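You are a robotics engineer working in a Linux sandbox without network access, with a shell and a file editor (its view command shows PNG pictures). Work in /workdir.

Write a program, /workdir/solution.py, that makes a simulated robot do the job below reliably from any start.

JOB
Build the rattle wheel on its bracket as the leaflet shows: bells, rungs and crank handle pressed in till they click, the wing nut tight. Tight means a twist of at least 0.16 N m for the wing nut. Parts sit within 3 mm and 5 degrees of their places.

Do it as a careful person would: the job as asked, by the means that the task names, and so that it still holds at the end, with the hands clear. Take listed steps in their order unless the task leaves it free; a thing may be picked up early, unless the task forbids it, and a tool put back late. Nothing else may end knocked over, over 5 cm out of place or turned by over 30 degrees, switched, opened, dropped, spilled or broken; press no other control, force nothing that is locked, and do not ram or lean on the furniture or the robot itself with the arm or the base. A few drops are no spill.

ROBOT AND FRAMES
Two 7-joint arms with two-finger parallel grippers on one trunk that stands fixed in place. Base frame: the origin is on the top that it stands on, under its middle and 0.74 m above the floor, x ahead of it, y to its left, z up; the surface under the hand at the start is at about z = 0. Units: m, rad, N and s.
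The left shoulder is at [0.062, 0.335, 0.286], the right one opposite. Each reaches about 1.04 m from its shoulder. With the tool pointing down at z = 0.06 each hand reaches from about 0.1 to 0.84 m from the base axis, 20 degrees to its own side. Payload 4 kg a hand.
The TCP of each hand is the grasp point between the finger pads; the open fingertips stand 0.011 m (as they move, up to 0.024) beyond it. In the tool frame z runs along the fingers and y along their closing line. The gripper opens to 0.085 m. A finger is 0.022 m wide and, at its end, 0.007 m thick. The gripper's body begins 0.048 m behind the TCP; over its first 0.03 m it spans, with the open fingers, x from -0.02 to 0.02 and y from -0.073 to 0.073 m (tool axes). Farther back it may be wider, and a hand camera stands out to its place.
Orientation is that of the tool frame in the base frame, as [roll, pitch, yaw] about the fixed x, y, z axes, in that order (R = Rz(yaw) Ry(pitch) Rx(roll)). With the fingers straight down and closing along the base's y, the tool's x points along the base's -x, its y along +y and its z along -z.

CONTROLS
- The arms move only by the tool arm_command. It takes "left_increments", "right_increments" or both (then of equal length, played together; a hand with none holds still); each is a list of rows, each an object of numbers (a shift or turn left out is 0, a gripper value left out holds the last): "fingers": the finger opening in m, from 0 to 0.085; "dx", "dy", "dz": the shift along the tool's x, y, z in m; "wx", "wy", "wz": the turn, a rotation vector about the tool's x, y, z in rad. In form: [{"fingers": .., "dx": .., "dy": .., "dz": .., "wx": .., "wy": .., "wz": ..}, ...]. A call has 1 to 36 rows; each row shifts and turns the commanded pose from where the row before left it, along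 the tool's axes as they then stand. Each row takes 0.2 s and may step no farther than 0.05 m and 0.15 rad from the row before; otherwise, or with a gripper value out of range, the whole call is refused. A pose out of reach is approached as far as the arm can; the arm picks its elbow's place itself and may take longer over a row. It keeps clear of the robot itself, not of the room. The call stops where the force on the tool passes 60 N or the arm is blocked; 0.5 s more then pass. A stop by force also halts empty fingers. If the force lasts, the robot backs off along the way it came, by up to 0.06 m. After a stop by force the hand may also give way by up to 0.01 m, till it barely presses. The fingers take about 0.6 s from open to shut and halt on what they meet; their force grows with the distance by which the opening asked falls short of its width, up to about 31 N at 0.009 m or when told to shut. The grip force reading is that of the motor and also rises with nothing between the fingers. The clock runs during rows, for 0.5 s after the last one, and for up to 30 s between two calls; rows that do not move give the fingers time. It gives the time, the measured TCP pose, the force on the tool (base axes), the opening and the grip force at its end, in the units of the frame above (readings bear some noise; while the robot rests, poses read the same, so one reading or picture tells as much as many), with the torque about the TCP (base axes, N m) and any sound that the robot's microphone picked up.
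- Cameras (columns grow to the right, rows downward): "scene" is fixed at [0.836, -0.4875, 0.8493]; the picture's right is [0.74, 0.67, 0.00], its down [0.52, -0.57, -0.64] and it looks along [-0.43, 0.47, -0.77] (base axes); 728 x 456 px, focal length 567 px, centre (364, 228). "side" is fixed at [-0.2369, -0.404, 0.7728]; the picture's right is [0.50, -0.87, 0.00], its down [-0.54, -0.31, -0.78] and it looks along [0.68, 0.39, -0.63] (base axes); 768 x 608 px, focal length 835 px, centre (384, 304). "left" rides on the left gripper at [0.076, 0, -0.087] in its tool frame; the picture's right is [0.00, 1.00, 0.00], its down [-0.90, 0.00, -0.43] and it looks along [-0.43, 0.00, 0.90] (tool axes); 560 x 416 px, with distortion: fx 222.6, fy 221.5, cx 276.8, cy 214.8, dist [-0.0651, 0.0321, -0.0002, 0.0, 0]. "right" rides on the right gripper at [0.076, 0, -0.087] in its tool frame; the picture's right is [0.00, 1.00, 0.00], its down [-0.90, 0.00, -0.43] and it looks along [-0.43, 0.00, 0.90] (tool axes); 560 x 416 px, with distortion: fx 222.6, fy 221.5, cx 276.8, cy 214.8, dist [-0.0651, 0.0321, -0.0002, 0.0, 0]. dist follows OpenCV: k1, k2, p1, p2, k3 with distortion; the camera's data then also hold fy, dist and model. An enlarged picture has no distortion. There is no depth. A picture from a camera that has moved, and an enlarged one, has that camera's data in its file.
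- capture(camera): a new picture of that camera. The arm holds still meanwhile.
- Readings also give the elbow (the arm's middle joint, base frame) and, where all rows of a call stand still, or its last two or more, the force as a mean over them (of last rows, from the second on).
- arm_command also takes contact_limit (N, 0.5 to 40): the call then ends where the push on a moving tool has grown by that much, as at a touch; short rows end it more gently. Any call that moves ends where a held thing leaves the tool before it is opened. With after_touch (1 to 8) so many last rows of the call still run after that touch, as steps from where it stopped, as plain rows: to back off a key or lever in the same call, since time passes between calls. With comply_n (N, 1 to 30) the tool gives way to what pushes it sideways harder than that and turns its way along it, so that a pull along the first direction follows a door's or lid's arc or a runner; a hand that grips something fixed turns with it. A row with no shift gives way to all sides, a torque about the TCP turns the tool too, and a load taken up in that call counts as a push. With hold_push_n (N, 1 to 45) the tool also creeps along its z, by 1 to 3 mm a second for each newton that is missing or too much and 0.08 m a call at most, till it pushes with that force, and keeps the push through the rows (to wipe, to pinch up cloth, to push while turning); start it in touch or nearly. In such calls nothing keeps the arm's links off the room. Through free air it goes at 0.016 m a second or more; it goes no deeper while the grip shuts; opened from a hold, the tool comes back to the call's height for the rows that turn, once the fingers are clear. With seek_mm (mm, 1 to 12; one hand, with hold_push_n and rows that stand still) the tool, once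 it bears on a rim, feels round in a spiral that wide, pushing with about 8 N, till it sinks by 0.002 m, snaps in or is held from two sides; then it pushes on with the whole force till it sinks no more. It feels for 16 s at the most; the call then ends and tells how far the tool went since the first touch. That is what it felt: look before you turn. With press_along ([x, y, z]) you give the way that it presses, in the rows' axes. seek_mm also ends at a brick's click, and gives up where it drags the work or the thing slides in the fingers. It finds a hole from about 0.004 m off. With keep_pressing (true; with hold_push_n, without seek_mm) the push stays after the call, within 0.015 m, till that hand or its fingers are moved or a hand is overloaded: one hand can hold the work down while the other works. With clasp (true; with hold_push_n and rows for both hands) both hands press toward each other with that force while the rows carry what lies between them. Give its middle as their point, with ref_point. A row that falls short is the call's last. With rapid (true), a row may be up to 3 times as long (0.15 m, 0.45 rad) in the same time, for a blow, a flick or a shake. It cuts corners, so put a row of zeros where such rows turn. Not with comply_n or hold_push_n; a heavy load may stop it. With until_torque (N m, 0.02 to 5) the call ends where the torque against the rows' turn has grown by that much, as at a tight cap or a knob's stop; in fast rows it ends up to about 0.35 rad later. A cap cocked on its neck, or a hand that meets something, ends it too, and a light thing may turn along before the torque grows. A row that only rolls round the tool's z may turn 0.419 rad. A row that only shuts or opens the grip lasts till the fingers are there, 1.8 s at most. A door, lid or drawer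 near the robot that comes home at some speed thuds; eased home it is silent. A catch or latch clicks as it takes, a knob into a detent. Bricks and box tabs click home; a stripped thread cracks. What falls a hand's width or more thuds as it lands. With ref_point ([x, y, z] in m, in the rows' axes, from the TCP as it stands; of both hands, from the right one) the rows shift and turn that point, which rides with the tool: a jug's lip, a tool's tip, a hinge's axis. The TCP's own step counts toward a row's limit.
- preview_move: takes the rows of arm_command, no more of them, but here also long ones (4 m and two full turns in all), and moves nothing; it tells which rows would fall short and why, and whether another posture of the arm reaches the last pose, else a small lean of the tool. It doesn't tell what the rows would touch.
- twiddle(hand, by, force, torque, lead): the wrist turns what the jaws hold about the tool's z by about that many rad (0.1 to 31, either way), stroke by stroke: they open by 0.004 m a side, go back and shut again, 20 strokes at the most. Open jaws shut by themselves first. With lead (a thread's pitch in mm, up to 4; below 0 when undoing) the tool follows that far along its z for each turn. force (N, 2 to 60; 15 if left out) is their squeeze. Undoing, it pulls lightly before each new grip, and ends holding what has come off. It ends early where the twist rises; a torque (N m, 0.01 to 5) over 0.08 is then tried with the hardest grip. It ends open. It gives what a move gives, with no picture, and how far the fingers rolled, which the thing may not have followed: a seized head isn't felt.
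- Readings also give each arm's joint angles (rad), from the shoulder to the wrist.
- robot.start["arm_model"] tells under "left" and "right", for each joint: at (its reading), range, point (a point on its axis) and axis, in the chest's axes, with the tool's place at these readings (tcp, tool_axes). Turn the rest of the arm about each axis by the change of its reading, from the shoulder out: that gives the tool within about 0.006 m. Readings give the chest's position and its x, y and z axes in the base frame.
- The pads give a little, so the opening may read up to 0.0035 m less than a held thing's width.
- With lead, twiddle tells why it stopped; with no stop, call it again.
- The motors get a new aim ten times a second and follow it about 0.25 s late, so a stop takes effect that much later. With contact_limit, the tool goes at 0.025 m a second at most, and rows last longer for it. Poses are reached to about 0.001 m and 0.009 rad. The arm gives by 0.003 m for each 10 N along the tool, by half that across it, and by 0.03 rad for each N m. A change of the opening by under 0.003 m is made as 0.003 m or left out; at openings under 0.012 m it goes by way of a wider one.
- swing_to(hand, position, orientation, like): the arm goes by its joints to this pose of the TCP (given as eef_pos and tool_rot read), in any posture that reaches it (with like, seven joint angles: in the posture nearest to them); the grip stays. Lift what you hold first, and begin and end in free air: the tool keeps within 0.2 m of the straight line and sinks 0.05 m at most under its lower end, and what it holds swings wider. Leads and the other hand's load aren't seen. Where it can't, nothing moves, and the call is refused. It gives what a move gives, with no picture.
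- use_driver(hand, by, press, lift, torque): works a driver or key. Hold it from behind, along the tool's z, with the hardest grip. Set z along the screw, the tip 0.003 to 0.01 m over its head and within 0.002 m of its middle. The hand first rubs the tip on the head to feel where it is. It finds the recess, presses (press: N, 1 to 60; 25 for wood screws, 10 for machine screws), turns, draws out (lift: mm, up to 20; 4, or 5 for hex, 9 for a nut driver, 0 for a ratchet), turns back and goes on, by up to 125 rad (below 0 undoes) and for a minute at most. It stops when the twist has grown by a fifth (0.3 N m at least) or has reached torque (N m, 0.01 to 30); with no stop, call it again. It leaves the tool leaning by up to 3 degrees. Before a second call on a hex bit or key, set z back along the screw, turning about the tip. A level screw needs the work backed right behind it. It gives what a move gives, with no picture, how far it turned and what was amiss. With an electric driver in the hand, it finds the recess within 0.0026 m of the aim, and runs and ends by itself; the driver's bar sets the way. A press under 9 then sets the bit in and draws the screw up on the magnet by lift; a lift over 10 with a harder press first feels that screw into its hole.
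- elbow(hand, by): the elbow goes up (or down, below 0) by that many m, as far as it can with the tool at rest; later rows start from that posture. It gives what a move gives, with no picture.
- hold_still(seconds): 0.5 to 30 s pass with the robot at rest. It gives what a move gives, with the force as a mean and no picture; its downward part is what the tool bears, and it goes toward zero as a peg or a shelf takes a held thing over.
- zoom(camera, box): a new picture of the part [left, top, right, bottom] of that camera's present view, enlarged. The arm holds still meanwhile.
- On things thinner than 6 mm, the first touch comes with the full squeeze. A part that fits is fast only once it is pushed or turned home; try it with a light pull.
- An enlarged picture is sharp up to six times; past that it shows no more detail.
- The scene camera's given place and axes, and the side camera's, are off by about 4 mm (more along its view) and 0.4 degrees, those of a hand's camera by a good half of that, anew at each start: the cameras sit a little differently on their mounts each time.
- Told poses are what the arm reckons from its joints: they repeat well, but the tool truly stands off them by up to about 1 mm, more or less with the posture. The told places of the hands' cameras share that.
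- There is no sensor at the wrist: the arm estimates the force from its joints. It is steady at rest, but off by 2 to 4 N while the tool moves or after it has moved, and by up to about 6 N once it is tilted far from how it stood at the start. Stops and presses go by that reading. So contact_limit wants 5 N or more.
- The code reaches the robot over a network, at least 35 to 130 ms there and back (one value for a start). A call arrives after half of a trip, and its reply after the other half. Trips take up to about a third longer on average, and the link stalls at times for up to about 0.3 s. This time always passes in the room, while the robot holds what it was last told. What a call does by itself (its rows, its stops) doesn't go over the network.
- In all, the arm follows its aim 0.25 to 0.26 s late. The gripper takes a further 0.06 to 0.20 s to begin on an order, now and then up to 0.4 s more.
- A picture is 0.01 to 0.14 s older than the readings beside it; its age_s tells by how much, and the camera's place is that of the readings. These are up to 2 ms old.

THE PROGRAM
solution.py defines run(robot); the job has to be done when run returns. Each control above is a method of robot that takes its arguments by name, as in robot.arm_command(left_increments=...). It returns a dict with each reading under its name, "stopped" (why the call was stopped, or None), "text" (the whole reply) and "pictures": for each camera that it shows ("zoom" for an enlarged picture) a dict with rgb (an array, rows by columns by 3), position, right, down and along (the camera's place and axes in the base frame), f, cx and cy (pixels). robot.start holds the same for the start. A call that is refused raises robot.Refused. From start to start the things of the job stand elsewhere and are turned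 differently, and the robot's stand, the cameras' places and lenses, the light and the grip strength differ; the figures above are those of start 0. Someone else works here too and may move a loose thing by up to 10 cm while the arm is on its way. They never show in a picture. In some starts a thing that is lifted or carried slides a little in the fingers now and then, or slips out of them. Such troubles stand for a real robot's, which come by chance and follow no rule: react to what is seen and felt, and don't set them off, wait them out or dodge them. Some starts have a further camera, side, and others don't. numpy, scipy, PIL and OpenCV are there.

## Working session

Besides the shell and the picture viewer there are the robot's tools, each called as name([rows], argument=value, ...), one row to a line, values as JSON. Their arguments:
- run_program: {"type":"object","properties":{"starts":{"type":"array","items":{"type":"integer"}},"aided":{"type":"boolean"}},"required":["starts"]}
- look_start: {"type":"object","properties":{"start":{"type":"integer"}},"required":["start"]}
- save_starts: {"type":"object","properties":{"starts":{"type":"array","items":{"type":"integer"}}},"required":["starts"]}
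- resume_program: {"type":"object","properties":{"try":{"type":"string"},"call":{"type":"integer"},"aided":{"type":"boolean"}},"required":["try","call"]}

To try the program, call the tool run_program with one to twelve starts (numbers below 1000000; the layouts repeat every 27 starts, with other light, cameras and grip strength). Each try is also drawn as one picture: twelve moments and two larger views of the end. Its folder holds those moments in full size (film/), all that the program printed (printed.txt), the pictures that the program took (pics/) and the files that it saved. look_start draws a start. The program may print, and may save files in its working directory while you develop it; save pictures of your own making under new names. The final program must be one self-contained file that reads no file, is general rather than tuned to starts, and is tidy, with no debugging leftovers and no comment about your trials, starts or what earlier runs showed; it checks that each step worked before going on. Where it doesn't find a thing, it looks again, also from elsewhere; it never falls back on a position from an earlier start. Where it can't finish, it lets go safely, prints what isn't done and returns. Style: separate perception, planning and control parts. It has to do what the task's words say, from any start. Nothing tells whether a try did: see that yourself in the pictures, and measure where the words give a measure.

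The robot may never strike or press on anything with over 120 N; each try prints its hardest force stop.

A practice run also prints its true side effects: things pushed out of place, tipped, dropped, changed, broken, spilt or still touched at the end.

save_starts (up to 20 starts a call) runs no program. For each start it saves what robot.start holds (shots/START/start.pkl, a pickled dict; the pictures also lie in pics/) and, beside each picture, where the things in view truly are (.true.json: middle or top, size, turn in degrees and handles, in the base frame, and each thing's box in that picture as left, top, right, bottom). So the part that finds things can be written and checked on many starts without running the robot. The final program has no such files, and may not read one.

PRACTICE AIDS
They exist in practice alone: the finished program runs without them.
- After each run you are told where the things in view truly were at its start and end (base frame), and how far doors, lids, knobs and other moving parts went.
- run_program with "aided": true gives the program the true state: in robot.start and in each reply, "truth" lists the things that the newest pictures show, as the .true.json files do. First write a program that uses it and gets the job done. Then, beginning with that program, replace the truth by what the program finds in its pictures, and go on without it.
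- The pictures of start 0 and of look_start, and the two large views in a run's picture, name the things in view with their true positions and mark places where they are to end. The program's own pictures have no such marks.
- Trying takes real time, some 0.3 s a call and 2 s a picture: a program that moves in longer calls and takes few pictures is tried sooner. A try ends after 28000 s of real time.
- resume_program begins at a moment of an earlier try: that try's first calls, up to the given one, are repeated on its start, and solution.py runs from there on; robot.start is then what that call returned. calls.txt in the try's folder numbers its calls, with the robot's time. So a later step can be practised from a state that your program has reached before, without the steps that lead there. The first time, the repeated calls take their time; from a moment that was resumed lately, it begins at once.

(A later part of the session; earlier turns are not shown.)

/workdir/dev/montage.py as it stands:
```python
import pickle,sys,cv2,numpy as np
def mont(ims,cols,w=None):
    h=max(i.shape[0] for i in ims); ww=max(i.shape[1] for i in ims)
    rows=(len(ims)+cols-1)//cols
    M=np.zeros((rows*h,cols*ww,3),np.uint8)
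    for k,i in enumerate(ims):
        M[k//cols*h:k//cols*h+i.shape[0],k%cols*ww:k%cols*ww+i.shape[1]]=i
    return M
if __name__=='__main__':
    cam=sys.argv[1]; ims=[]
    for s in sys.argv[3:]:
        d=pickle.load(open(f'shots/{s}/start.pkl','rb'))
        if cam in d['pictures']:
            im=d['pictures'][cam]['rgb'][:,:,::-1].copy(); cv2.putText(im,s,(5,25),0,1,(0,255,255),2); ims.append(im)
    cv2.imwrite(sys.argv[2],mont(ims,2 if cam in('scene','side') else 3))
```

View /workdir/tmp/a.png

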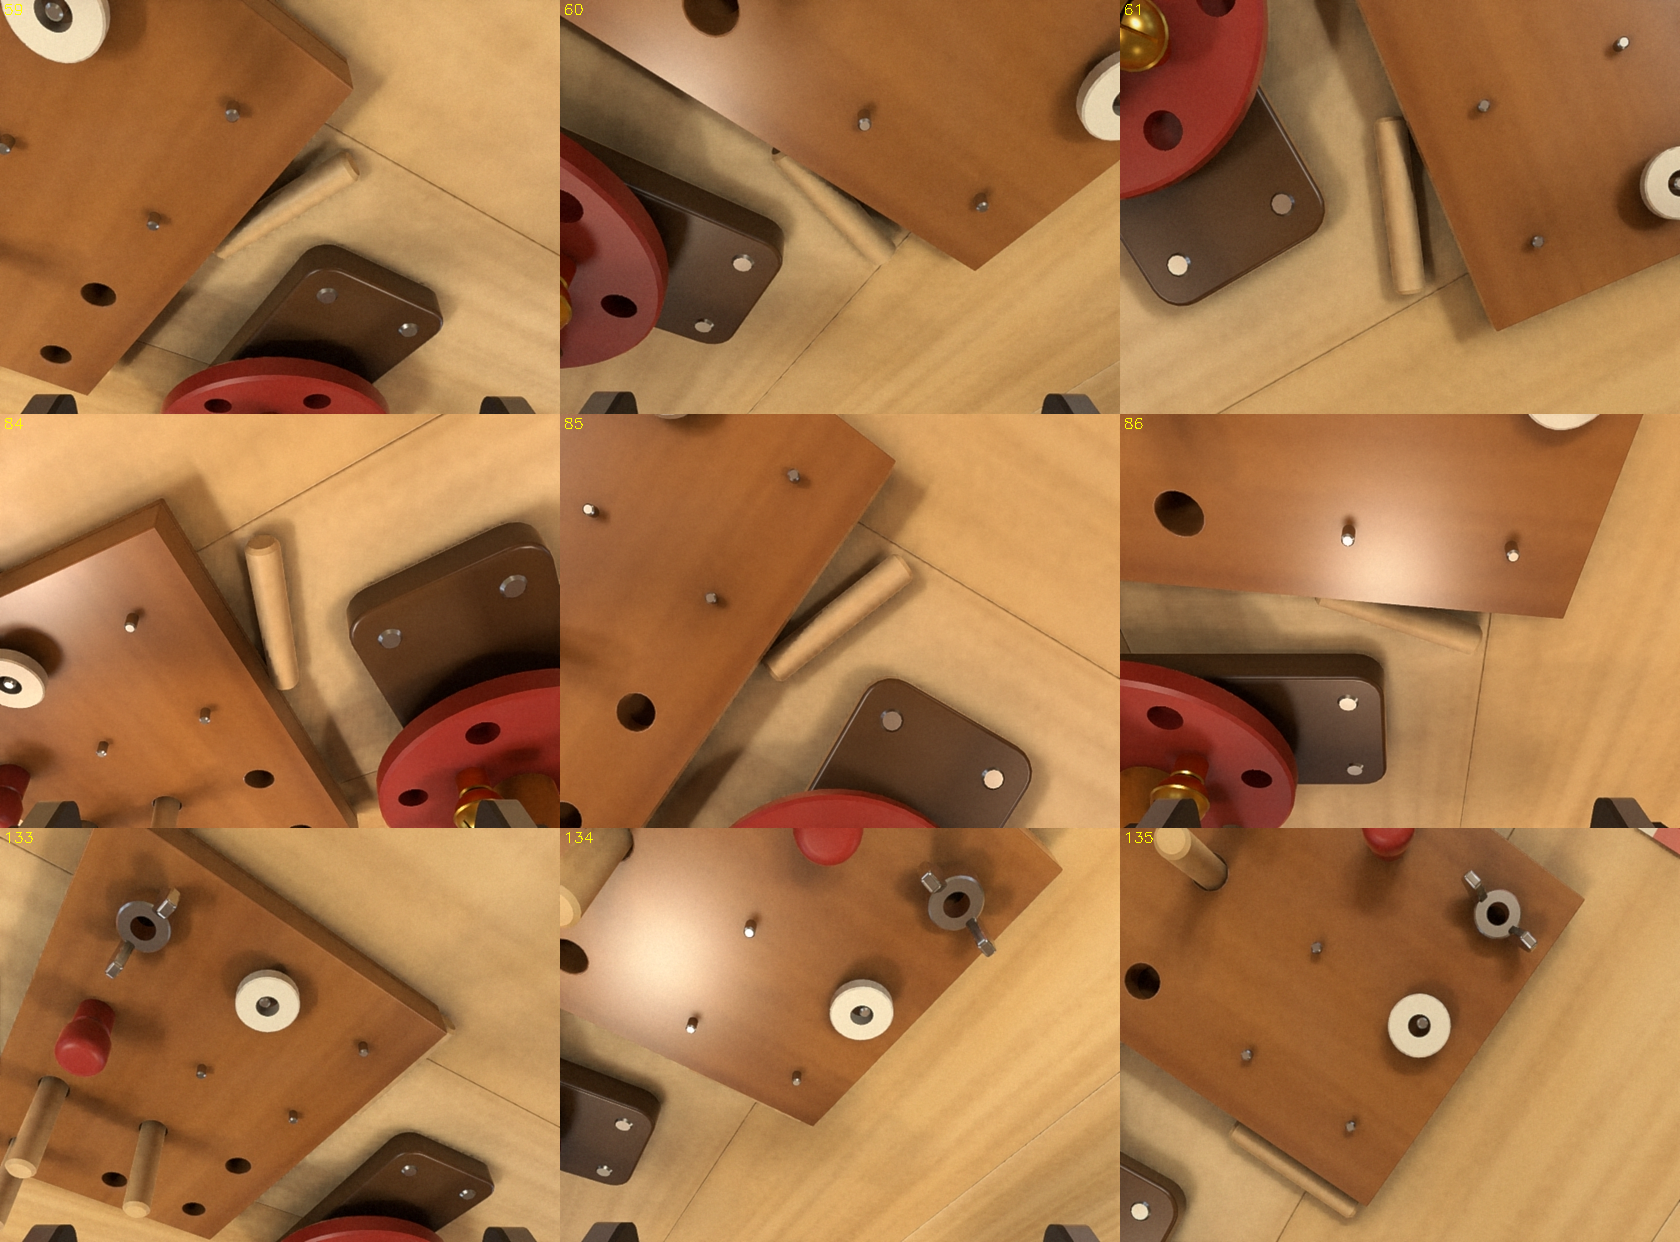

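```bash
cd /workdir; W=150 dev/lg 046_start83 260 700 | grep -v -E "locate (holder|cover)|fit hub|swing_to|true wheel" | grep -v -E "^  #[0-9]+ [0-9]+s l .* g85" | head -90
```

```text
    find_part rung pic[90, 91, 92] at [ 446. -207.    6.] -> (534.3 -156.5 16.8 y88.1 l89.6) sup 0.58 n262 ev 2.1 11.9s
      truth spool rung [ 470. -113.    6.] yaw -5.0 tilt 90
    find_part rung pic[93, 94, 95] at [ 502. -154.   17.] -> (470.4 -85.0 22.3 y-5.7 l89.8) sup 0.53 n279 ev 1.4 10.4s
      truth spool rung [ 470. -113.    6.] yaw -5.0 tilt 90
    leads [[540.0, -122.0, 41.0], [610.0, -113.0, 29.0], [507.0, -24.0, 29.0], [488.0, 50.0, 29.0], [554.0, -27.0, 77.0]] 
    find_part rung pic[96, 97, 98] at [ 540. -122.   41.] -> (591.2 -162.0 22.2 y56.1 l90.6) sup 0.54 n276 ev 1.5 9.8s
      truth spool rung [608. -33.  37.] yaw -95.0 tilt 0
    find_part rung pic[99, 100, 101] at [ 559. -159.   22.] -> (546.8 -147.5 22.7 y150.1 l85.3) sup 0.40 n318 ev -1.0 13.0s
      truth spool rung [ 470. -113.    6.] yaw -5.0 tilt 90
    find_part rung pic[102, 103, 104] at [ 610. -113.   29.] -> (639.3 -46.5 1.8 y-105.7 l35.5) sup 0.54 n304 ev 1.5 9.0s
      truth spool rung [608. -33.  37.] yaw -95.0 tilt 0
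    find_part rung pic[105, 106, 107] at [635. -64.  28.] -> (642.5 17.2 15.8 y-55.3 l83.4) sup 0.62 n269 ev 2.8 8.9s
      truth spool rung [612.  17.  37.] yaw -95.0 tilt 0
    find_part rung pic[108, 109, 110] at [507. -24.  29.] -> (445.9 -8.1 21.1 y83.8 l87.2) sup 0.54 n95 ev 0.9 9.7s
      truth spool rung [436.  41.  66.] yaw -131.0 tilt 0
    find_part rung pic[111, 112, 113] at [447.  24.  23.] -> (429.3 2.4 2.0 y-53.2 l40.4) sup 0.50 n169 ev 0.7 8.4s
      truth spool rung [436.  41.  66.] yaw -131.0 tilt 0
    find_part rung pic[114, 115, 116] at [488.  50.  29.] -> (481.5 47.5 23.4 y0.1 l90.7) sup 0.44 n300 ev -0.2 8.2s
      truth spool rung [436.  41.  66.] yaw -131.0 tilt 0
    find_part rung pic[117, 118, 119] at [554. -27.  77.] -> (528.5 -27.1 14.7 y-0.6 l29.5) sup 0.45 n208 ev 0.1 8.8s
      truth spool rung [558. -29.  37.] yaw -95.0 tilt 0
    plan_rescue cost 11.65 right pick (647.0 -37.6 37.7 h82 t54.0) place (545.6 -216.2 55.4 h30 t-35.0) w12 37.5s
  #321 731s r (658.0 -74.0 64.1 h81 t53.9) n19  F[-2.7, 1.3, 0.7] Tz-0.25 g23.9 q7 1.47  
    locate rung pic[120] (638.1 11.2 15.7 y-55.6 l83.4) sup 0.36 n159 d[ 0.4 -3.9  6.3  0.3 -0.  -0. ]
  #323 733s r (454.9 -66.4 237.0 h66 t11.9) n9  F[-1.0, 1.0, -1.2] Tz-0.03 g85.1 q7 0.81  
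    fit rung pic[123] (440.0 -3.2 33.9 y125.4 l0.0) sup 0.30 n80 d[ 0.1  0.3  0.2  0.   0.  -0. ] best of 4, first 0.11
  #327 739s r (652.4 -37.4 132.5 h-60 t-22.2) n21  F[-2.5, 0.6, -0.9] Tz-0.03 g85.1 q7 -1.13  
  #329 743s r (598.4 -39.0 125.3 h30 t15.1) n17  F[0.5, -0.1, 0.7] Tz0.18 g85.1 q7 0.29  
  #331 747s r (627.3 7.4 133.1 h120 t-21.9) n17  F[1.2, 0.7, 0.6] Tz0.15 g85.1 q7 1.38  
    find_part rung pic[124, 125, 126] at [640. -14.  19.] -> (638.3 -42.9 19.7 y-2.6 l89.9) sup 0.49 n326 ev 0.8 12.9s
      truth spool rung [608. -33.  37.] yaw -95.0 tilt 0
    leads [[601.0, -88.0, 56.0], [540.0, -123.0, 41.0], [496.0, 49.0, 29.0], [550.0, -27.0, 77.0], [643.0, -321.0, 8.0]] 
  #333 762s r (613.3 -110.1 169.7 h-60 t-21.9) n24  F[-1.7, 0.4, -0.9] Tz0.02 g85.1 q7 -1.02  
  #335 766s r (559.6 -112.2 161.6 h30 t15.0) n17  F[-0.8, -1.2, 1.0] Tz0.20 g85.1 q7 0.23  
  #337 769s r (601.4 -63.3 168.8 h90 t-22.0) n10  F[0.6, -2.4, -0.6] Tz0.14 g85.1 q7 0.94  
    find_part rung pic[127, 128, 129] at [601. -88.  56.] -> (613.2 -57.1 12.5 y93.6 l24.5) sup 0.63 n251 ev 2.9 11.6s
      truth spool rung [608. -33.  37.] yaw -95.0 tilt 0
  #339 783s r (623.1 -65.2 154.8 h-60 t-22.0) n20  F[-0.4, 2.2, -1.3] Tz0.16 g85.1 q7 -1.19  
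  #341 786s r (607.6 -44.4 157.8 h30 t-7.9) n14  F[-0.7, 0.0, -0.1] Tz0.17 g85.1 q7 0.03  
  #343 788s r (568.1 -68.1 147.1 h30 t15.0) n4  F[-0.4, -1.1, -0.2] Tz0.33 g85.1 q7 0.05  
    find_part rung pic[130, 131, 132] at [610. -44.  42.] -> (632.6 -117.8 5.1 y-150.3 l91.0) sup 0.62 n255 ev 2.8 11.0s
      truth spool rung [608. -33.  37.] yaw -95.0 tilt 0
  #345 802s r (552.7 -144.2 154.5 h-60 t-22.0) n17  F[-3.2, 1.1, 0.0] Tz-0.14 g85.1 q7 -0.94  
  #347 805s r (562.1 -109.9 154.5 h30 t-21.8) n13  F[0.2, 0.2, -2.5] Tz-0.02 g85.1 q7 0.10  
  #349 807s r (499.6 -146.0 216.8 h30 t15.0) n6  F[-0.7, 0.6, 0.4] Tz-0.10 g85.1 q7 0.17  
    find_part rung pic[133, 134, 135] at [ 540. -123.   41.] -> (470.2 -107.3 22.1 y167.1 l89.3) sup 0.48 n192 ev 0.4 8.6s
      truth spool rung [ 470. -113.    6.] yaw -5.0 tilt 90
  #351 818s r (517.7 36.2 142.3 h-30 t-22.2) n10  F[-1.6, 0.4, -1.0] Tz0.00 g85.1 q7 -0.89  
  #353 820s r (454.4 25.2 204.7 h30 t15.1) n10  F[0.3, 0.3, -0.5] Tz0.19 g85.1 q7 -0.26  
  #355 824s r (483.4 71.1 142.5 h120 t-21.9) n17  F[2.1, 0.7, 1.2] Tz0.09 g85.1 q7 0.98  
    find_part rung pic[136, 137, 138] at [496.  49.  29.] -> (449.2 29.7 22.5 y90.4 l19.1) sup 0.51 n281 ev 1.0 14.0s
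      truth spool rung [436.  41.  66.] yaw -131.0 tilt 0
  #357 838s r (473.5 40.1 166.9 h0 t-21.9) n16  F[-1.9, 1.5, -0.8] Tz0.28 g85.1 q7 -0.58  
  #359 840s r (406.8 15.9 158.9 h30 t15.1) n7  F[1.2, -0.8, -0.1] Tz0.19 g85.1 q7 -0.38  
  #361 843s r (448.2 64.8 165.4 h90 t-22.0) n10  F[0.0, -0.1, -0.9] Tz0.02 g85.1 q7 0.56  
    find_part rung pic[139, 140, 141] at [448.  40.  53.] -> (464.9 7.1 4.2 y87.2 l42.7) sup 0.48 n300 ev 0.5 10.9s
      truth spool rung [436.  41.  66.] yaw -131.0 tilt 0
  #363 857s r (572.4 -39.7 191.1 h-30 t-22.0) n16  F[0.1, 1.0, -1.5] Tz0.27 g85.1 q7 -0.87  
  #365 859s r (507.4 -51.1 183.1 h30 t15.1) n10  F[0.9, -0.3, 0.5] Tz0.12 g85.1 q7 -0.12  
  #367 862s r (549.4 -2.0 190.6 h90 t-21.9) n10  F[-0.4, 0.5, 1.0] Tz0.16 g85.1 q7 0.77  
    find_part rung pic[142, 143, 144] at [550. -27.  77.] -> (610.6 -87.5 27.0 y147.5 l19.8) sup 0.54 n215 ev 1.4 9.8s
      truth spool rung [608. -33.  37.] yaw -95.0 tilt 0
  #369 875s r (615.0 -102.4 170.5 h-60 t-22.1) n20  F[-0.8, 3.2, -0.4] Tz0.18 g85.1 q7 -1.20  
  #371 880s r (560.6 -104.2 162.9 h30 t15.0) n17  F[1.1, 0.5, 0.6] Tz0.08 g85.1 q7 -0.09  
  #373 882s r (601.9 -55.4 169.9 h90 t-22.1) n10  F[1.1, -1.2, -0.7] Tz0.07 g85.1 q7 0.81  
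    find_part rung pic[145, 146, 147] at [602. -81.  57.] -> (638.0 -56.4 7.2 y47.7 l90.8) sup 0.55 n273 ev 1.6 10.3s
      truth spool rung [608. -33.  37.] yaw -95.0 tilt 0
  #375 897s r (655.4 -342.3 121.4 h-60 t-22.1) n20  F[-1.2, 0.9, -1.1] Tz0.07 g85.1 q7 -0.92  
  #377 899s r (595.8 -320.4 183.4 h-0 t15.0) n10  F[-0.6, -0.1, 2.4] Tz0.34 g85.1 q7 -0.27  
  #379 902s r (655.9 -298.3 120.9 h60 t-22.1) n10  F[1.0, -0.7, 0.8] Tz0.09 g85.1 q7 0.66  
    find_part rung pic[148, 149, 150] at [ 643. -321.    8.] -> (680.5 -333.9 -1.4 y-10.9 l11.2) sup 0.37 n408 ev -1.6 12.2s
      truth spool rung [ 470. -113.    6.] yaw -5.0 tilt 90
  #381 916s r (330.5 -445.8 429.4 h100 t-0.4) n15  F[-0.5, 0.5, 0.2] Tz0.12 g85.1 q7 2.20  
    leads [[621.0, -117.0, 8.0], [602.0, -37.0, 50.0], [447.0, -21.0, 8.0], [601.0, -88.0, 41.0]] 
  #384 924s r (633.7 -139.9 121.4 h-60 t-22.1) n24  F[-1.8, 1.6, -0.1] Tz0.09 g85.1 q7 -1.01  
  #386 927s r (618.4 -119.1 123.7 h30 t-7.7) n14  F[0.5, -0.4, -1.3] Tz0.00 g85.1 q7 0.16  
  #388 929s r (580.0 -141.8 183.6 h30 t15.1) n5  F[1.0, 0.5, -0.2] Tz0.02 g85.1 q7 0.24  
    find_part rung pic[152, 153, 154] at [ 621. -117.    8.] -> (637.3 -70.5 4.9 y-80.7 l74.1) sup 0.45 n343 ev -0.0 8.6s
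      truth spool rung [608. -33.  37.] yaw -95.0 tilt 0
  #390 941s r (614.8 -59.1 163.3 h-60 t-22.1) n17  F[-2.7, 0.8, -1.2] Tz0.03 g85.1 q7 -1.15  
  #392 944s r (553.3 -36.8 155.6 h0 t15.2) n10  F[0.5, 1.0, -0.1] Tz-0.03 g85.1 q7 -0.59  
  #394 950s r (580.0 -24.8 163.5 h150 t-21.9) n25  F[1.0, 0.2, -0.3] Tz-0.02 g85.1 q7 1.53  
    find_part rung pic[155, 156, 157] at [602. -37.  50.] -> (633.3 -117.5 5.7 y11.9 l88.2) sup 0.56 n174 ev 1.5 9.5s
      truth spool rung [608. -33.  37.] yaw -95.0 tilt 0
  #396 965s r (648.8 -108.2 120.4 h-60 t-21.9) n28  F[-1.4, 0.6, -0.4] Tz-0.06 g85.1 q7 -1.16  
  #398 969s r (593.5 -109.5 113.2 h30 t15.1) n17  F[-0.6, -1.8, -0.3] Tz0.04 g85.1 q7 -0.02  
  #400 972s r (636.0 -60.7 120.4 h90 t-22.0) n10  F[0.2, 0.4, -0.4] Tz0.01 g85.1 q7 0.89  
    find_part rung pic[158, 159, 160] at [636. -86.   7.] -> (653.9 -14.9 3.6 y-111.4 l52.4) sup 0.44 n360 ev -0.2 9.0s
      truth spool rung [608. -33.  37.] yaw -95.0 tilt 0
    plan_rescue cost 12.46 right pick (642.1 -86.2 19.5 h-4 t1.0) place (456.8 -253.3 20.8 h15 t-0.0) w64 1.8s
```

```bash
cd /workdir; cat src/20_models.py; cat dev/dv.py
```

```text
# ======================================================================================
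# The things of the job. Each has its origin in the middle of its underside.
# ======================================================================================

AXLE_TOP = 130.0
RUNG_CIRCLE, BELL_CIRCLE = 44.0, 26.0
HOLE_ANGLES = [(30 + 60 * k) * DEG for k in range(6)]  # a disc's x axis runs through its pegs
BALL = 18.0  # the height of the middle of a bell's ball
CRANK_FROM_EYE = -60 * DEG  # the leaflet's view from above
LEAFLET_FACE = shift(y=-96.5) @ about('x', 60 * DEG)


def stack(*cylinders):
    return sum((Solids.cylinder(radius, (low, high)) for radius, low, high in cylinders), Solids())


def hole(radius, z):
    return Lathe((radius + 1, z), (radius, z), (radius, z - 1))


def ring(name, radius, height):
    side = Lathe((4.4, 1), (4.4, 0), (radius, 0), (radius, height), (4.4, height), (4.4, height - 1))
    return Shape(name, [side], stack((radius, 0, height)), height)


def peg(radius, foot, top):
    side = Lathe((radius + 1, foot), (radius, foot), (radius, top - 0.8), (radius - 0.8, top), (0, top))
    return Shape('peg', [side], stack((radius - 0.3, foot, top)), top)


def disc(name, thickness, boss, height, bore):
    side = Lathe((0, 0), (57, 0), (58, 1), (58, thickness - 1), (57, thickness), (boss, thickness),
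                 (boss, height - 1), (boss - 1, height), (4.4, height), (4.4, height - 1))
    holes = [(hole(bore, thickness), on_circle(RUNG_CIRCLE, angle)) for angle in HOLE_ANGLES]
    solids = stack((57, 0, thickness), (boss - 0.5, thickness, height))
    return Shape(name, [side] + holes, solids, thickness, stack((58, 0, thickness), (boss, thickness, height)))


def bell():
    ball = [(10 * np.cos(a), BALL + 10 * np.sin(a)) for a in np.arange(-52.5, 90, 15) * DEG]
    belt = [(10.4, 17.4), (10.6, 18), (10.4, 18.6)]
    side = Lathe((0, 0), (6, 0), *ball[:4], *belt, *ball[4:], (0, 28))
    solids = stack((5.9, 0, 26), (8, 12, 24), (9.3, 14.5, 21.5), (10.4, 17.4, 18.6))
    return Shape('bell', [side], solids, BALL, stack((6, 0, 10), (10, 10, 28)))


def wing_nut():
    side = Lathe((4.25, 1), (4.25, 0), (8.4, 0), (8.8, 0.4), (8.8, 9.6), (8.4, 10), (4.25, 10), (4.25, 9))
    wing = Outline([(8.8, 0, 2.1), (12.7, 0, 3.4), (19, 0, 12.6), (17.8, 0, 19), (12.7, 0, 19), (7.2, 0, 10)], False)
    wings = [(wing, about('z', angle) @ shift(y=y)) for angle in (0, np.pi) for y in (-1.7, 1.7)]
    blade = Solids.box((-6, 6), (-1.7, 1.7), (-4.2, 4.2)).moved(shift(13, 0, 10.5) @ about('y', -57 * DEG))
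    solids = stack((8.5, 0, 10)) + blade + blade.moved(about('z', np.pi))
    return Shape('wing nut', [side] + wings, solids, 10, stack((8.8, 0, 10)) + Solids.box((-19, 19), (-2, 2), (4, 19)))


def bracket():
    nose = [(61 + 35 * np.cos(a), 35 * np.sin(a), 15.5) for a in np.linspace(-90, 90, 11) * DEG]
    tail = [(-85 - 10 * np.sin(a), side * 25 + 10 * np.cos(a), 15.5)
            for side, start in ((1, 0), (-1, 90)) for a in np.linspace(start, start + 90, 4) * DEG]
    head = Lathe((5, 16), (4.2, 16), (4.2, 16.6), (3, 17.6), (0, 17.6))
    screws = [(head, shift(x, y)) for x, y in ((-81, 22), (-81, -22), (62, 0))]
    solids = Solids.box((-85, 61), (-34, 34), (0, 15)) + AXLE.solids
    hull = Solids.box((-95, 96), (-35, 35), (0, 17)) + stack((10, 16, 86)).moved(shift(82))
    return Shape('bracket', [Outline(nose + tail)] + screws + AXLE.pieces, solids, 15.5, hull)


def holder():
    top = Outline([(-75, -100, 20), (75, -100, 20), (75, 100, 20), (-75, 100, 20)])
    board = Solids.box((-75, 75), (-100, 100), (0, 19.8))
    pins = [stack((3, 20, 32)).moved(shift(x, y)) for x in (-50, 0, 50) for y in (-75, -25)]
    return Shape('holder', [top], board, 20, sum(pins, board))


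def leaflet():
    sheet = Outline([(-210, 0, 0), (210, 0, 0), (210, 306, 0), (-210, 306, 0)])
    rules = [Outline([(-200, y, 0), (200, y, 0)], False) for y in (98, 186, 274)]
    rules += [Outline([(x, low, 0), (x, high, 0)], False)
              for x, low, high in ((-100, 10, 274), (0, 98, 274), (100, 98, 274), (50, 10, 98))]
    solids = Solids.box((-210, 210), (0, 306), (-2, 0)).moved(LEAFLET_FACE)
    hull = Solids.box((-222, 222), (0, 316), (-30, 8)).moved(LEAFLET_FACE)
    hull += Solids.box((-222, 222), (-100, 105), (0, 8))
    return Shape('leaflet', [(lines, LEAFLET_FACE) for lines in [sheet] + rules], solids, 130, hull)


TABLE = Solids.box((-300, 1500), (-1300, 1300), (-50, 0))
AXLE = Shape('axle', [Lathe((5, 16), (4, 16), (4, AXLE_TOP - 1), (3, AXLE_TOP), (0, AXLE_TOP))],
             stack((4, 16, AXLE_TOP)), AXLE_TOP)
BRACKET, HOLDER, LEAFLET = bracket(), holder(), leaflet()
SPACER, WASHER = ring('spacer', 10, 14), ring('washer', 12, 6)
HUB, COVER = disc('hub disc', 12, 13, 58, 6.15), disc('cover disc', 10, 14, 26, 6.6)
PEGS = {HUB: (peg(2.5, 12, 20), [shift(BELL_CIRCLE), shift(-BELL_CIRCLE)]),
        COVER: (peg(3, 10, 20), [shift(RUNG_CIRCLE)])}
BELL, NUT = bell(), wing_nut()
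RUNG = Shape('rung', [Lathe((0, 0), (4.6, 0), (6, 1.4), (6, 62.6), (4.6, 64), (0, 64))],
             stack((5.9, 1, 63)), 50, stack((6, 0, 64)))
CRANK = Shape('crank handle',
              [Lathe((0, 0), (7.5, 0), (7.5, 11), (9.5, 17.3), (9.5, 26.2), (8, 29), (6, 30), (0, 30))],
              stack((7.4, 0, 29), (9.4, 17.5, 26)), 24, stack((7.5, 0, 12), (9.5, 12, 30)))

TWO_ENDED = (RUNG, SPACER, WASHER)  # may go on either way up
LYING = {BELL: 77 * DEG, CRANK: 83.5 * DEG}  # the lean of a part on its side, where that is no right angle


def end_over_end(shape):
    return shift(z=shape.height) @ about('x', np.pi)


# Where the parts belong: the height on the axle, or (disc, height over its underside, depth of the fit).
SEATS = {SPACER: 16.0, HUB: 30.0, COVER: 88.0, WASHER: 114.0, NUT: 120.5}
SOCKETS = {BELL: (HUB, 12.0, 8.0), RUNG: (HUB, 4.0, 8.0), CRANK: (COVER, 10.0, 10.0)}

# What the holder offers, and where.
HOLDER_SEATS = ([(SPACER, shift(-50, -75, 20)), (WASHER, shift(0, -75, 26)), (NUT, upright(50, -75, 20, 80 * DEG)),
                 (BELL, shift(-50, -25, 20)), (BELL, shift(0, -25, 20)), (CRANK, shift(50, -25, 20))]
                + [(RUNG, shift(x, y, 5)) for y in (25, 75) for x in (-50, 0, 50)])
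FULL_HOLDER = HOLDER.joined(HOLDER_SEATS)

# The gripper, in the tool frame.
WRIST_BEHIND_TCP, UPPER_ARM, FOREARM = 309.5, 420.8, 314.3
CAMERA_MOUNT = shift(75.67, 0, -87.2) @ about('z', 90 * DEG) @ about('x', -25.5 * DEG)


def fingertip(gap):
    """How far the fingertips stand beyond the TCP."""
    return np.sqrt(57.5 ** 2 - (gap / 2 - 5.7) ** 2) - 33.2


def fingers(gap):
    half, tip = gap / 2, fingertip(gap)
    finger = (Solids.box((-11, 11), (half, half + 8), (tip - 38, tip))
              + Solids.box((-13.5, 13.5), (half + 4, half + 18), (tip - 48, tip - 24))
              + Solids.box((-19.5, 19.5), (half + 4, half + 34), (tip - 62, tip - 40))
              + Solids.box((-19.5, 19.5), (10, 62 + half / 4), (-90, tip - 58)))
    return finger + finger.moved(about('z', np.pi))


@functools.lru_cache(maxsize=None)
def hand_cloud(gap):
    """Points on the gripper, its camera, the box on its back and the wrist."""
    body = (Solids.box((-20, 20), (-42, 42), (-100, -48)) + Solids.box((35, 100), (-18, 18), (-135, -80))
            + Solids.box((-57, -30), (-19, 19), (-123, -78)))
    base = stack((40, -140, -96)) + Solids.box((35, 80), (-48, 48), (-190, -134))
    return np.vstack([fingers(gap).surface(6), body.surface(7), base.surface(12), stack((47, -355, -140)).surface(18)])


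"dev helpers"
import sys,pickle,json,glob,time,numpy as np,cv2
sys.path.insert(0,'/workdir/dev')
from sol import *
from montage import mont
np.set_printoptions(precision=2,suppress=True,linewidth=170)
def draw(view,items,sc=1.0,txt='',screens=Solids()):
    im=cv2.resize(np.clip(view.image,0,255).astype(np.uint8)[:,:,::-1].copy(),None,fx=sc,fy=sc,interpolation=cv2.INTER_CUBIC)
    for k,(sh,pose) in enumerate(items):
        P,_=view.visible_edges(sh,pose,screens,6/sc)
        for u in view.project(P): cv2.circle(im,tuple(np.round(((u+.5)*sc-.5)*16).astype(int).tolist()),12,[(0,255,0),(255,255,0),(255,0,255),(255,80,0)][k%4],-1,cv2.LINE_AA,4)
    cv2.putText(im,txt,(3,14),0,0.5,(0,255,255),1); return im
def show(ims,cols,out='/workdir/tmp/a.png'): cv2.imwrite(out,mont(ims,cols))
def start(s): return pickle.load(open(f'/workdir/shots/{s}/start.pkl','rb'))
def truth(s): return sum([json.load(open(f))['things'] for f in glob.glob(f'/workdir/shots/{s}/pics/*.true.json')],[])
def oldview(l,cal=(0.3,2.5,2.5)):
    T=np.eye(4); T[:3,:3]=l['R']; T[:3,3]=l['p']*1e3
    v=View(l['pic'],T@shift(*cal)@CAMERA_MOUNT,fingers(l['gap']*1e3).moved(T)); v.tool=T; return v
def xyzy(p): return np.r_[p[:3,3],yaw_of(p)/DEG]
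import sol as _sol, v as _v
_cache={}
def rview(run,i):
    if run not in _cache: _cache[run]=_v.load(run)
    V,F=_cache[run]; d=V[i][0]; s=Solids(d['screens'])
    w=View(dict(rgb=cv2.imread(F[i-1])[:,:,::-1],f=d['f'],cx=d['cx'],cy=d['cy']),d['camera'],s); w.fits=d['fits']; return w
def shape_named(n): return next(v for v in vars(_sol).values() if isinstance(v,Shape) and v.name==n and v is not FULL_HOLDER)
class _A: pass
def rworld(run,call):
    st=pickle.load(open(f'/workdir/runs/{run}/state_{call}.pkl','rb')); w=World(); arms={}
    for d in st['arms']: a=_A(); a.__dict__.update(d); arms[d['side']]=a
    w.things=[Thing(shape_named(n),np.eye(4)) for n,_,_ in st['things']]
    for t,(_,c,d) in zip(w.things,st['things']): t.__dict__.update(d); t.carrier=None if c is None else (arms[c] if isinstance(c,str) else w.things[c])
    w.arms=[arms[d['side']] for d in st['arms']]
    return w
```

```bash
cd /workdir; cat src/30_perception.py; cat dev/bench_find.py
```

```text
# ======================================================================================
# Perception: the things' edges are matched to those in the pictures
# ======================================================================================

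Fix = namedtuple('Fix', 'pose support weight count')
NO_FIX = Fix(np.eye(4), 0.0, np.zeros((6, 6)), 0)

# How far a fit may move a thing, along and about the axes of a frame (mm, rad).
ON_ITS_LEVEL = (20, 20, 0, 0, 0, 0.3)
UPRIGHT = (20, 20, 20, 0, 0, 0.3)
ANY_WAY = (20, 20, 20, 0.3, 0.3, 0.3)
SMALL_TURNS = np.arange(-3, 3.1, 1.5) * DEG
CLUTTER = 0.45  # the support that chance edges can give a wrong pose


class View:
    """A picture without distortion, with the pose of the camera that took it."""

    def __init__(self, picture, camera=None, screens=Solids()):
        if camera is None:
            u, _, vt = np.linalg.svd(np.array([picture[axis] for axis in ('right', 'down', 'along')]).T)
            camera = shift(*np.array(picture['position']) * 1000)
            camera[:3, :3] = u @ vt
        self.camera, self.eye, self.screens = camera, camera[:3, 3], screens
        self.image = cv2.GaussianBlur(np.asarray(picture['rgb'], np.float32), (0, 0), 0.7)
        self.focal = float(picture['f'])
        self.centre = np.array([picture['cx'], picture['cy']], float) - 0.5
        self.size = np.array(self.image.shape[1::-1])
        slope = np.linalg.norm(self.image[1:] - self.image[:-1], axis=2)
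        self.grain = max(0.6, float(np.percentile(slope, 30)))

    def in_frame(self, frame):
        """The same view, with the camera's pose told in another frame."""
        other = copy.copy(self)
        other.camera = inverse(frame) @ self.camera
        other.eye = other.camera[:3, 3]
        return other

    def project(self, points):
        local = (points - self.eye) @ self.camera[:3, :3]
        return local[..., :2] / np.maximum(local[..., 2:], 1.0) * self.focal + self.centre

    def holds(self, pixels, border=3):
        return ((pixels > border) & (pixels < self.size - 1 - border)).all(-1)

    def pixel_size(self, point):
        return max((point - self.eye) @ self.camera[:3, 2], 1.0) / self.focal

    def onto_level(self, points, z):
        """Where the lines of sight through the points meet the height z."""
        rays = points - self.eye
        return self.eye + rays * ((z - self.eye[2]) / np.minimum(rays[..., 2:], -1e-6))

    def sample(self, pixels, image=None):
        return cv2.remap(self.image if image is None else image, np.clip(pixels, -9, 9999).astype(np.float32), None,
                         cv2.INTER_LINEAR, borderMode=cv2.BORDER_REPLICATE)

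    def colours(self, points):
        return self.sample(self.project(np.asarray(points, float))[None])[0]

    def visible_edges(self, shape, pose, screens, spacing):
        """The shape's edge points in sight, about `spacing` pixels apart, and their directions."""
        step = spacing * self.pixel_size(apply(pose, (0, 0, shape.level)))
        points, directions = shape.edges(pose, self.eye, step)
        keep = self.holds(self.project(points))
        points, directions = points[keep], directions[keep]
        keep = ~(shape.solids.moved(pose).hide(self.eye, points) | (screens + self.screens).hide(self.eye, points, 0))
        return points[keep], directions[keep]


class EdgeProbe:
    """The picture's edges across each visible edge point of a shape."""

    def __init__(self, view, shape, pose, screens, width):
        self.view = view
        points, directions = view.visible_edges(shape, pose, screens, 4.0)
        self.local = apply(inverse(pose), points)
        self.pixels = view.project(points)
        along = unit(view.project(points + 0.01 * directions) - self.pixels)
        self.across = along[:, ::-1] * [1, -1]
        steps = np.arange(-width - 1, width + 1.01, 0.5)
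        self.offsets = self.strengths = np.zeros((len(points), 1))
        if not len(points):
            return
        line = self.pixels[:, None] + self.across[:, None] * steps[:, None]
        bands = [view.sample(line + along[:, None] * aside) for aside in (-1.5, 0, 1.5)]
        slope = 2 * np.linalg.norm(gaussian_filter1d(sum(bands) / 3, 1.2, axis=1, order=1, mode='nearest'), axis=2)
        askew = np.linalg.norm(bands[2] - bands[0], axis=2)[:, 1:-1] / 3
        before, here, after = slope[:, :-2], slope[:, 1:-1], slope[:, 2:]
        peak = (here > before) & (here >= after) & (askew < 0.5 * here)
        self.offsets = steps[1:-1] + 0.25 * (before - after) / np.minimum(before - 2 * here + after, -1e-6) * peak
        self.strengths = np.where(peak, here ** 2 / (here ** 2 + (2.5 * view.grain) ** 2), 0)

    def match(self, pose, blur):
        """For a pose: the points, their pixel errors, their weights, and the error per mm of shift."""
        view, points = self.view, apply(pose, self.local)
        pixels = view.project(points)
        errors = ((pixels - self.pixels) * self.across).sum(1)[:, None] - self.offsets
        merit = self.strengths / (1 + (errors / blur) ** 2) ** 2
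        best = np.arange(len(points)), merit.argmax(1)
        depth = (points - view.eye) @ view.camera[:3, 2]
        slope = np.c_[self.across * view.focal, -((pixels - view.centre) * self.across).sum(1)] / depth[:, None]
        return points, errors[best], merit[best], slope @ view.camera[:3, :3].T


def fit(views, shape, guess, freedom, screens=Solids(), axes=np.eye(3), widths=(9, 5, 3)):
    """Moves a shape from a guess till its edges lie on those in the views.

    The fix tells the share of its edges that the pictures bear out (support) and the
    information about a shift and turn of the shape along `axes` (weight).
    """
    freedom = np.array(freedom, float)
    free, pose, moved = freedom > 0, guess.copy(), np.zeros(6)
    for width in widths:
        probes = [EdgeProbe(view, shape, pose, screens, width) for view in views]
        if sum(len(probe.local) for probe in probes) < 12:
            return NO_FIX._replace(pose=guess)
        for blur in np.geomspace(width, width / 2.5, 6):
            points, errors, merits, slopes = map(np.concatenate, zip(*(p.match(pose, blur) for p in probes)))
            rows = np.c_[slopes @ axes, np.cross(points - pose[:3, 3], slopes) @ axes]
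            weight = (rows.T * merits) @ rows / blur ** 2
            pull = (rows.T * merits) @ errors / blur ** 2
            prior = 1 / freedom[free] ** 2
            step = np.zeros(6)
            step[free] = -np.linalg.solve(weight[np.ix_(free, free)] + np.diag(prior), pull[free] + prior * moved[free])
            moved += step
            pose[:3, 3] += axes @ step[:3]
            pose[:3, :3] = Rotation.from_rotvec(axes @ step[3:]).as_matrix() @ pose[:3, :3]
    merits = np.concatenate([probe.match(pose, 3.0)[2] for probe in probes])
    return Fix(pose, float(merits.mean()), weight, len(merits))


def evidence(fix):
    """By how much the pictures bear out a fix beyond chance."""
    return (fix.support - CLUTTER) * np.sqrt(fix.count)


def sweep(view, shape, guess, reach, yaws=(0.0,), count=1, screens=Solids()):
    """The likeliest (score, pose) of a shape slid up to `reach` from a guess and turned by the yaws."""
    middle = apply(guess, (0, 0, shape.level))
    cell = max(view.pixel_size(middle), min(shape.radius / 30, reach / 10))
    stencils = []
    for yaw in yaws:
        pose = shift(*middle) @ about('z', yaw) @ shift(*-middle) @ guess
        points, directions = view.visible_edges(shape, pose, screens, 1.5 * cell / view.pixel_size(middle))
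        spots, ahead = view.onto_level(points, middle[2]), view.onto_level(points + 0.01 * directions, middle[2])
        if len(spots) >= 8:
            stencils.append((pose, spots - middle, unit(ahead - spots), np.zeros(len(spots), int)))
    return match_stencils(view, stencils, [middle], cell, reach, count) if stencils else []


def scan(view, shape, middle, reach, levels, yaws, count):
    """As sweep, but far and wide: by the shape's level edges, which look alike wherever it stands."""
    cell = max(2.0, shape.radius / 60)
    points, directions = shape.edges(np.eye(4), np.array([0, 0, 2000.0]), 1.5 * cell)
    misses = np.abs(points[:, 2:] - np.array(levels))
    keep = (misses.min(1) < 1.5) & (np.abs(directions[:, 2]) < 0.01)
    stencils = [(upright(*middle, 0, yaw), apply(about('z', yaw), points[keep]),
                 apply(about('z', yaw), directions[keep]), misses.argmin(1)[keep]) for yaw in yaws]
    return match_stencils(view, stencils, [np.r_[middle, z] for z in levels], cell, reach, count)


def match_stencils(view, stencils, middles, cell, reach, count):
    """Slides stencils (pose, spots, directions, level of each spot) over the picture redrawn from above."""
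    span = int(max(np.abs(spots[:, :2]).max() for _, spots, _, _ in stencils) / cell) + 2
    inner = int(reach / cell) + 1
    fields = [edge_field(view, middle, cell, span + inner) for middle in middles]
    best, which = np.full((2 * inner + 1,) * 2, -1.0, np.float32), np.zeros((2 * inner + 1,) * 2, int)
    for index, (_, spots, along, levels) in enumerate(stencils):
        kernels = np.zeros((len(fields), 2 * span + 1, 2 * span + 1, 2), np.float32)
        columns, rows = np.round(spots[:, :2] / cell).astype(int).T + span
        doubled = np.c_[along[:, 1] ** 2 - along[:, 0] ** 2, -2 * along[:, 0] * along[:, 1]]
        np.add.at(kernels, (levels, rows, columns), doubled / len(spots))
        score = sum(cv2.matchTemplate(field, kernel, cv2.TM_CCORR) for field, kernel in zip(fields, kernels))
        which[score > best] = index
        best = np.maximum(best, score)
    rows, columns = np.nonzero(best == maximum_filter(best, max(3, span // 3)))
    order = np.argsort(-best[rows, columns])[:count]
    return [(float(best[r, c]), shift((c - inner) * cell, (r - inner) * cell) @ stencils[which[r, c]][0])
            for r, c in zip(rows[order], columns[order])]


def edge_field(view, middle, cell, half):
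    """The directions of the picture's edges on a level square, as doubled angles."""
    steps = np.arange(-half, half + 1) * cell
    grid = np.stack(np.meshgrid(steps, steps, [0.0]), -1)[:, :, 0] + middle
    pixels = view.project(grid)
    coarser = cell / view.pixel_size(middle)
    image = cv2.GaussianBlur(view.image, (0, 0), 0.45 * coarser) if coarser > 1.3 else view.image
    plan = view.sample(pixels, image)
    gx, gy = cv2.Scharr(plan, -1, 1, 0) / 32, cv2.Scharr(plan, -1, 0, 1) / 32
    field = np.dstack([(gx * gx - gy * gy).sum(2), (2 * gx * gy).sum(2)])
    power = (gx * gx + gy * gy).sum(2)
    floor = np.maximum((3 * view.grain) ** 2, 0.15 * cv2.dilate(power, np.ones((5, 5), np.uint8)))
    field *= (view.holds(pixels) / (power + floor))[..., None]
    return cv2.GaussianBlur(field.astype(np.float32), (0, 0), 0.7)


def calibrate_mount(sightings):
    """The hand camera's true pose on the tool, and the pose of the thing that it saw.

    Each sighting is (tool pose, camera pose taken for it, fix); the thing stands on the table.
    """
    whiteners = []
    for tool, _, fix in sightings:
        lever = np.eye(6)
        lever[:3, 3:] = np.cross(np.eye(3), tool[:3, 3] - fix.pose[:3, 3])
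        wobble = lever @ np.diag([0.2, 0.2, 0.2, 1e-3, 1e-3, 1e-3]) ** 2 @ lever.T
        spread = np.linalg.inv(fix.weight / 4 + np.diag(1 / np.array(ANY_WAY) ** 2)) + wobble
        whiteners.append(np.linalg.inv(np.linalg.cholesky(spread)))
    first = sightings[0][2].pose
    start = upright(*first[:2, 3], 0, yaw_of(first))
    scale = np.array([2.5, 2.5, 2.5, 0.004, 0.004, 0.004, 50, 50, 1.0, 0.002, 0.002, 1])

    def unpack(x):
        return CAMERA_MOUNT @ twist((x * scale)[:6]), start @ twist((x * scale)[6:])

    def errors(x):
        mount, thing = unpack(x)
        misses = []
        for (tool, camera, fix), whitener in zip(sightings, whiteners):
            expected = camera @ inverse(tool @ mount) @ thing
            misses.append(whitener @ np.r_[expected[:3, 3] - fix.pose[:3, 3],
                                           untwist(expected @ inverse(fix.pose))[3:]])
        return np.concatenate([x] + misses)

    return unpack(least_squares(errors, np.zeros(12), loss='soft_l1', f_scale=2.0).x)


def redness(colour):
    return (colour[0] - colour[1]) / (colour[0] + colour[1] + 1)


def face_colour(view, pose, radius, z):
    """The middling colour on a circle about a thing's axis."""
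    angles = np.linspace(0, TURN, 24, endpoint=False)
    return np.median(view.colours(apply(pose, np.c_[radius * np.cos(angles), radius * np.sin(angles), [z] * 24])), 0)


def colour_fits(view, shape, pose):
    """The two discs have like edges; the hub is the red one."""
    if shape.name not in (HUB.name, COVER.name):
        return True
    return (redness(face_colour(view, pose, 33, shape.level)) > 0.24) == (shape.name == HUB.name)


def share_in_sight(views, shape, fix):
    steps = [4 * view.pixel_size(apply(fix.pose, (0, 0, shape.level))) for view in views]
    return fix.count / max(sum(len(shape.edges(fix.pose, view.eye, step)[0]) for view, step in zip(views, steps)), 1)


def find_on_table(views, shape, middle, reach, screens=Solids()):
    """Where a large thing may stand within reach of a spot: (score, pose), the likeliest first."""
    levels, period, step, flips = {
        HUB.name: ([12], 60, 10, 1), COVER.name: ([10], 60, 10, 1), BRACKET.name: ([15.5], 180, 3, 2),
        HOLDER.name: ([20], 180, 3, 2), LEAFLET.name: ([0, 265], 360, 2, 1)}[shape.name]
    freedom = (20, 20, 4, 0, 0, 0.3) if shape is LEAFLET else ON_ITS_LEVEL

    def judge(view, poses):
        fixes = [fit([view], shape, pose, freedom, screens, widths=(8, 4, 3)) for pose in poses]
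        fixes = [fix for fix in fixes
                 if share_in_sight([view], shape, fix) > 0.35 and colour_fits(view, shape, fix.pose)
                 and (shape is not LEAFLET or apply(inverse(fix.pose @ LEAFLET_FACE), view.eye)[2] > 100)]
        return sorted(fixes, key=lambda fix: -fix.support)

    found = []
    for view in views:
        poses = [pose for _, pose in scan(view, shape, middle, reach, levels, np.arange(0, period, step) * DEG, 14)]
        for fix in judge(view, [pose @ about('z', flip * np.pi) for pose in poses for flip in range(flips)])[:4]:
            agreeing = []
            for other in views:
                guesses = [pose for _, pose in sweep(other, shape, fix.pose, 22)] + [fix.pose] * (other is view)
                agreeing += [each for each in judge(other, guesses)[:1] if each.support > CLUTTER]
            if agreeing:
                middling = np.mean([each.pose[:2, 3] for each in agreeing], axis=0)
                found.append((sum(each.support - CLUTTER for each in agreeing),
                              upright(*middling, 0, yaw_of(fix.pose))))
    return sorted(found, key=lambda entry: -entry[0])


def locate(view, shape, guess, reach, yaws, freedom, screens):
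    """The best fix of a shape near a guess."""
    best = NO_FIX._replace(pose=guess)
    for _, pose in sweep(view, shape, guess, reach, yaws, 3, screens):
        sight = apply(pose, (0, 0, shape.level)) - view.eye
        for rise in (0, 3, -3) if freedom[2] > 2 else (0,):
            fix = fit([view], shape, shift(*sight * rise / sight[2]) @ pose, freedom, screens)
            best = max(best, fix, key=lambda each: each.support)
            if best.support > 0.8:
                return best
    return best


def stands_at(view, shape, pose, screens):
    fix = locate(view, shape, pose, 10, SMALL_TURNS, ON_ITS_LEVEL, screens)
    return fix.support > 0.6 and share_in_sight([view], shape, fix) > 0.3 and apart(fix.pose, pose) < 6


def follow_on_table(views, shape, pose, screens):
    """The pose of a large thing that someone may have moved since it was last seen."""
    found = find_on_table(views, shape, pose[:2, 3], 150, screens)
    if not found or found[0][0] < 0.3 or apart(found[0][1], pose) < 10:
        return pose
    return upright(*found[0][1][:2, 3], pose[2, 3], yaw_of(pose) + wrap(yaw_of(found[0][1]) - yaw_of(pose), np.pi))


def turn_to_pegs(view, shape, pose, screens):
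    """A disc's pose turned by whole holes till its pegs lie where they show; None if they do not show."""
    peg_shape, places = PEGS[shape]
    screens = screens + shape.solids.moved(pose)
    scores = []
    for turn in range(6 // len(places)):
        fixes = [fit([view], peg_shape, pose @ about('z', turn * 60 * DEG) @ place, (0.3, 0.3, 0, 0, 0, 0), screens,
                     widths=(3,)) for place in places]
        scores.append(max(fix.support for fix in fixes))
    second, first = np.sort(scores)[-2:]
    return pose @ about('z', np.argmax(scores) * 60 * DEG) if first > max(0.4, second + 0.15) else None


def turn_to_riders(view, shape, riders, pose, screens):
    """A wheel's pose, turned by whole holes if its pegs and what it carries show clearly better so."""
    pegs = [(PEGS[shape][0], place) for place in PEGS[shape][1]]
    marks = Shape('marks', [], Solids(), shape.level + 10, shape.hull).joined(pegs + riders)
    poses = [pose @ about('z', turn * 60 * DEG) for turn in range(6)]
    screens = screens + shape.solids.moved(pose)
    scores = [evidence(fit([view], marks, each, (0.3, 0.3, 0, 0, 0, 0), screens, widths=(3,))) for each in poses]
    return poses[np.argmax(scores)] if max(scores) > max(scores[0], 0) + 1.2 else pose


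import sys,re; sys.path.insert(0,'/workdir/dev')
from dv import *
import sol, os
from multiprocessing import Pool
cases=[]
for f in sorted(glob.glob('/workdir/runs/03[0-9]*/out.txt')):
    run=f.split('/')[-2]; seen=set(); call=0
    for l in open(f):
        m=re.match(r'\s+#(\d+)',l)
        if m: call=int(m.group(1))
        m=re.match(r'\s+find_part (.*) pic\[(.*)\] at \[(.*)\] -> \((\S+) (\S+) (\S+) y(\S+) l(\S+)\) sup (\S+) n(\d+) ev (\S+)',l)
        if m and float(m.group(11))>3.5 and 'disc' not in m.group(1):
            key=(m.group(1),round(float(m.group(8))/30)) 
            if key in seen: continue
            seen.add(key)
            cases.append((run,call,m.group(1),[int(x) for x in m.group(2).split(',')],np.array(m.group(3).split(),float),np.array([float(m.group(i)) for i in (4,5,6)]),float(m.group(8)),float(m.group(11))))
def one(c):
    run,call,name,pics,point,pos,lean,ev=c
    try:
        st=sorted(int(re.findall(r'state_(\d+)',f)[0]) for f in glob.glob(f'/workdir/runs/{run}/state_*.pkl')); st=[s for s in st if s<=call]
        if not st: return
        w=rworld(run,st[-1]); shape=shape_named(name)
        for t in w.things:
            if t.shape is shape and not t.mounted: t.astray=True
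        V=[rview(run,i) for i in pics]; S=w.screens(); out=[]
        for g in FLOORS:
            def ef(view,*a,_f=EF,g=g):
                v=copy.copy(view); v.grain=max(g,view.grain); return _f(v,*a)
            sol.edge_field=ef
            hits=0
            fx=find_part(V,shape,point,50,S)
            out.append('%.1f/%.1f'%(evidence(fx),np.linalg.norm(middle_of(shape,fx.pose)-pos)))
        print(run,name,pics[0],'l%.0f ev %.1f'%(lean,ev),out,flush=True)
    except Exception as e: print(run,name,'err',repr(e))
EF=sol.edge_field; FLOORS=eval(sys.argv[1])
if len(sys.argv)>2: cases=[c for i,c in enumerate(cases) if eval(sys.argv[2])]
print(len(cases))
with Pool(2) as p: p.map(one,cases,1)
```

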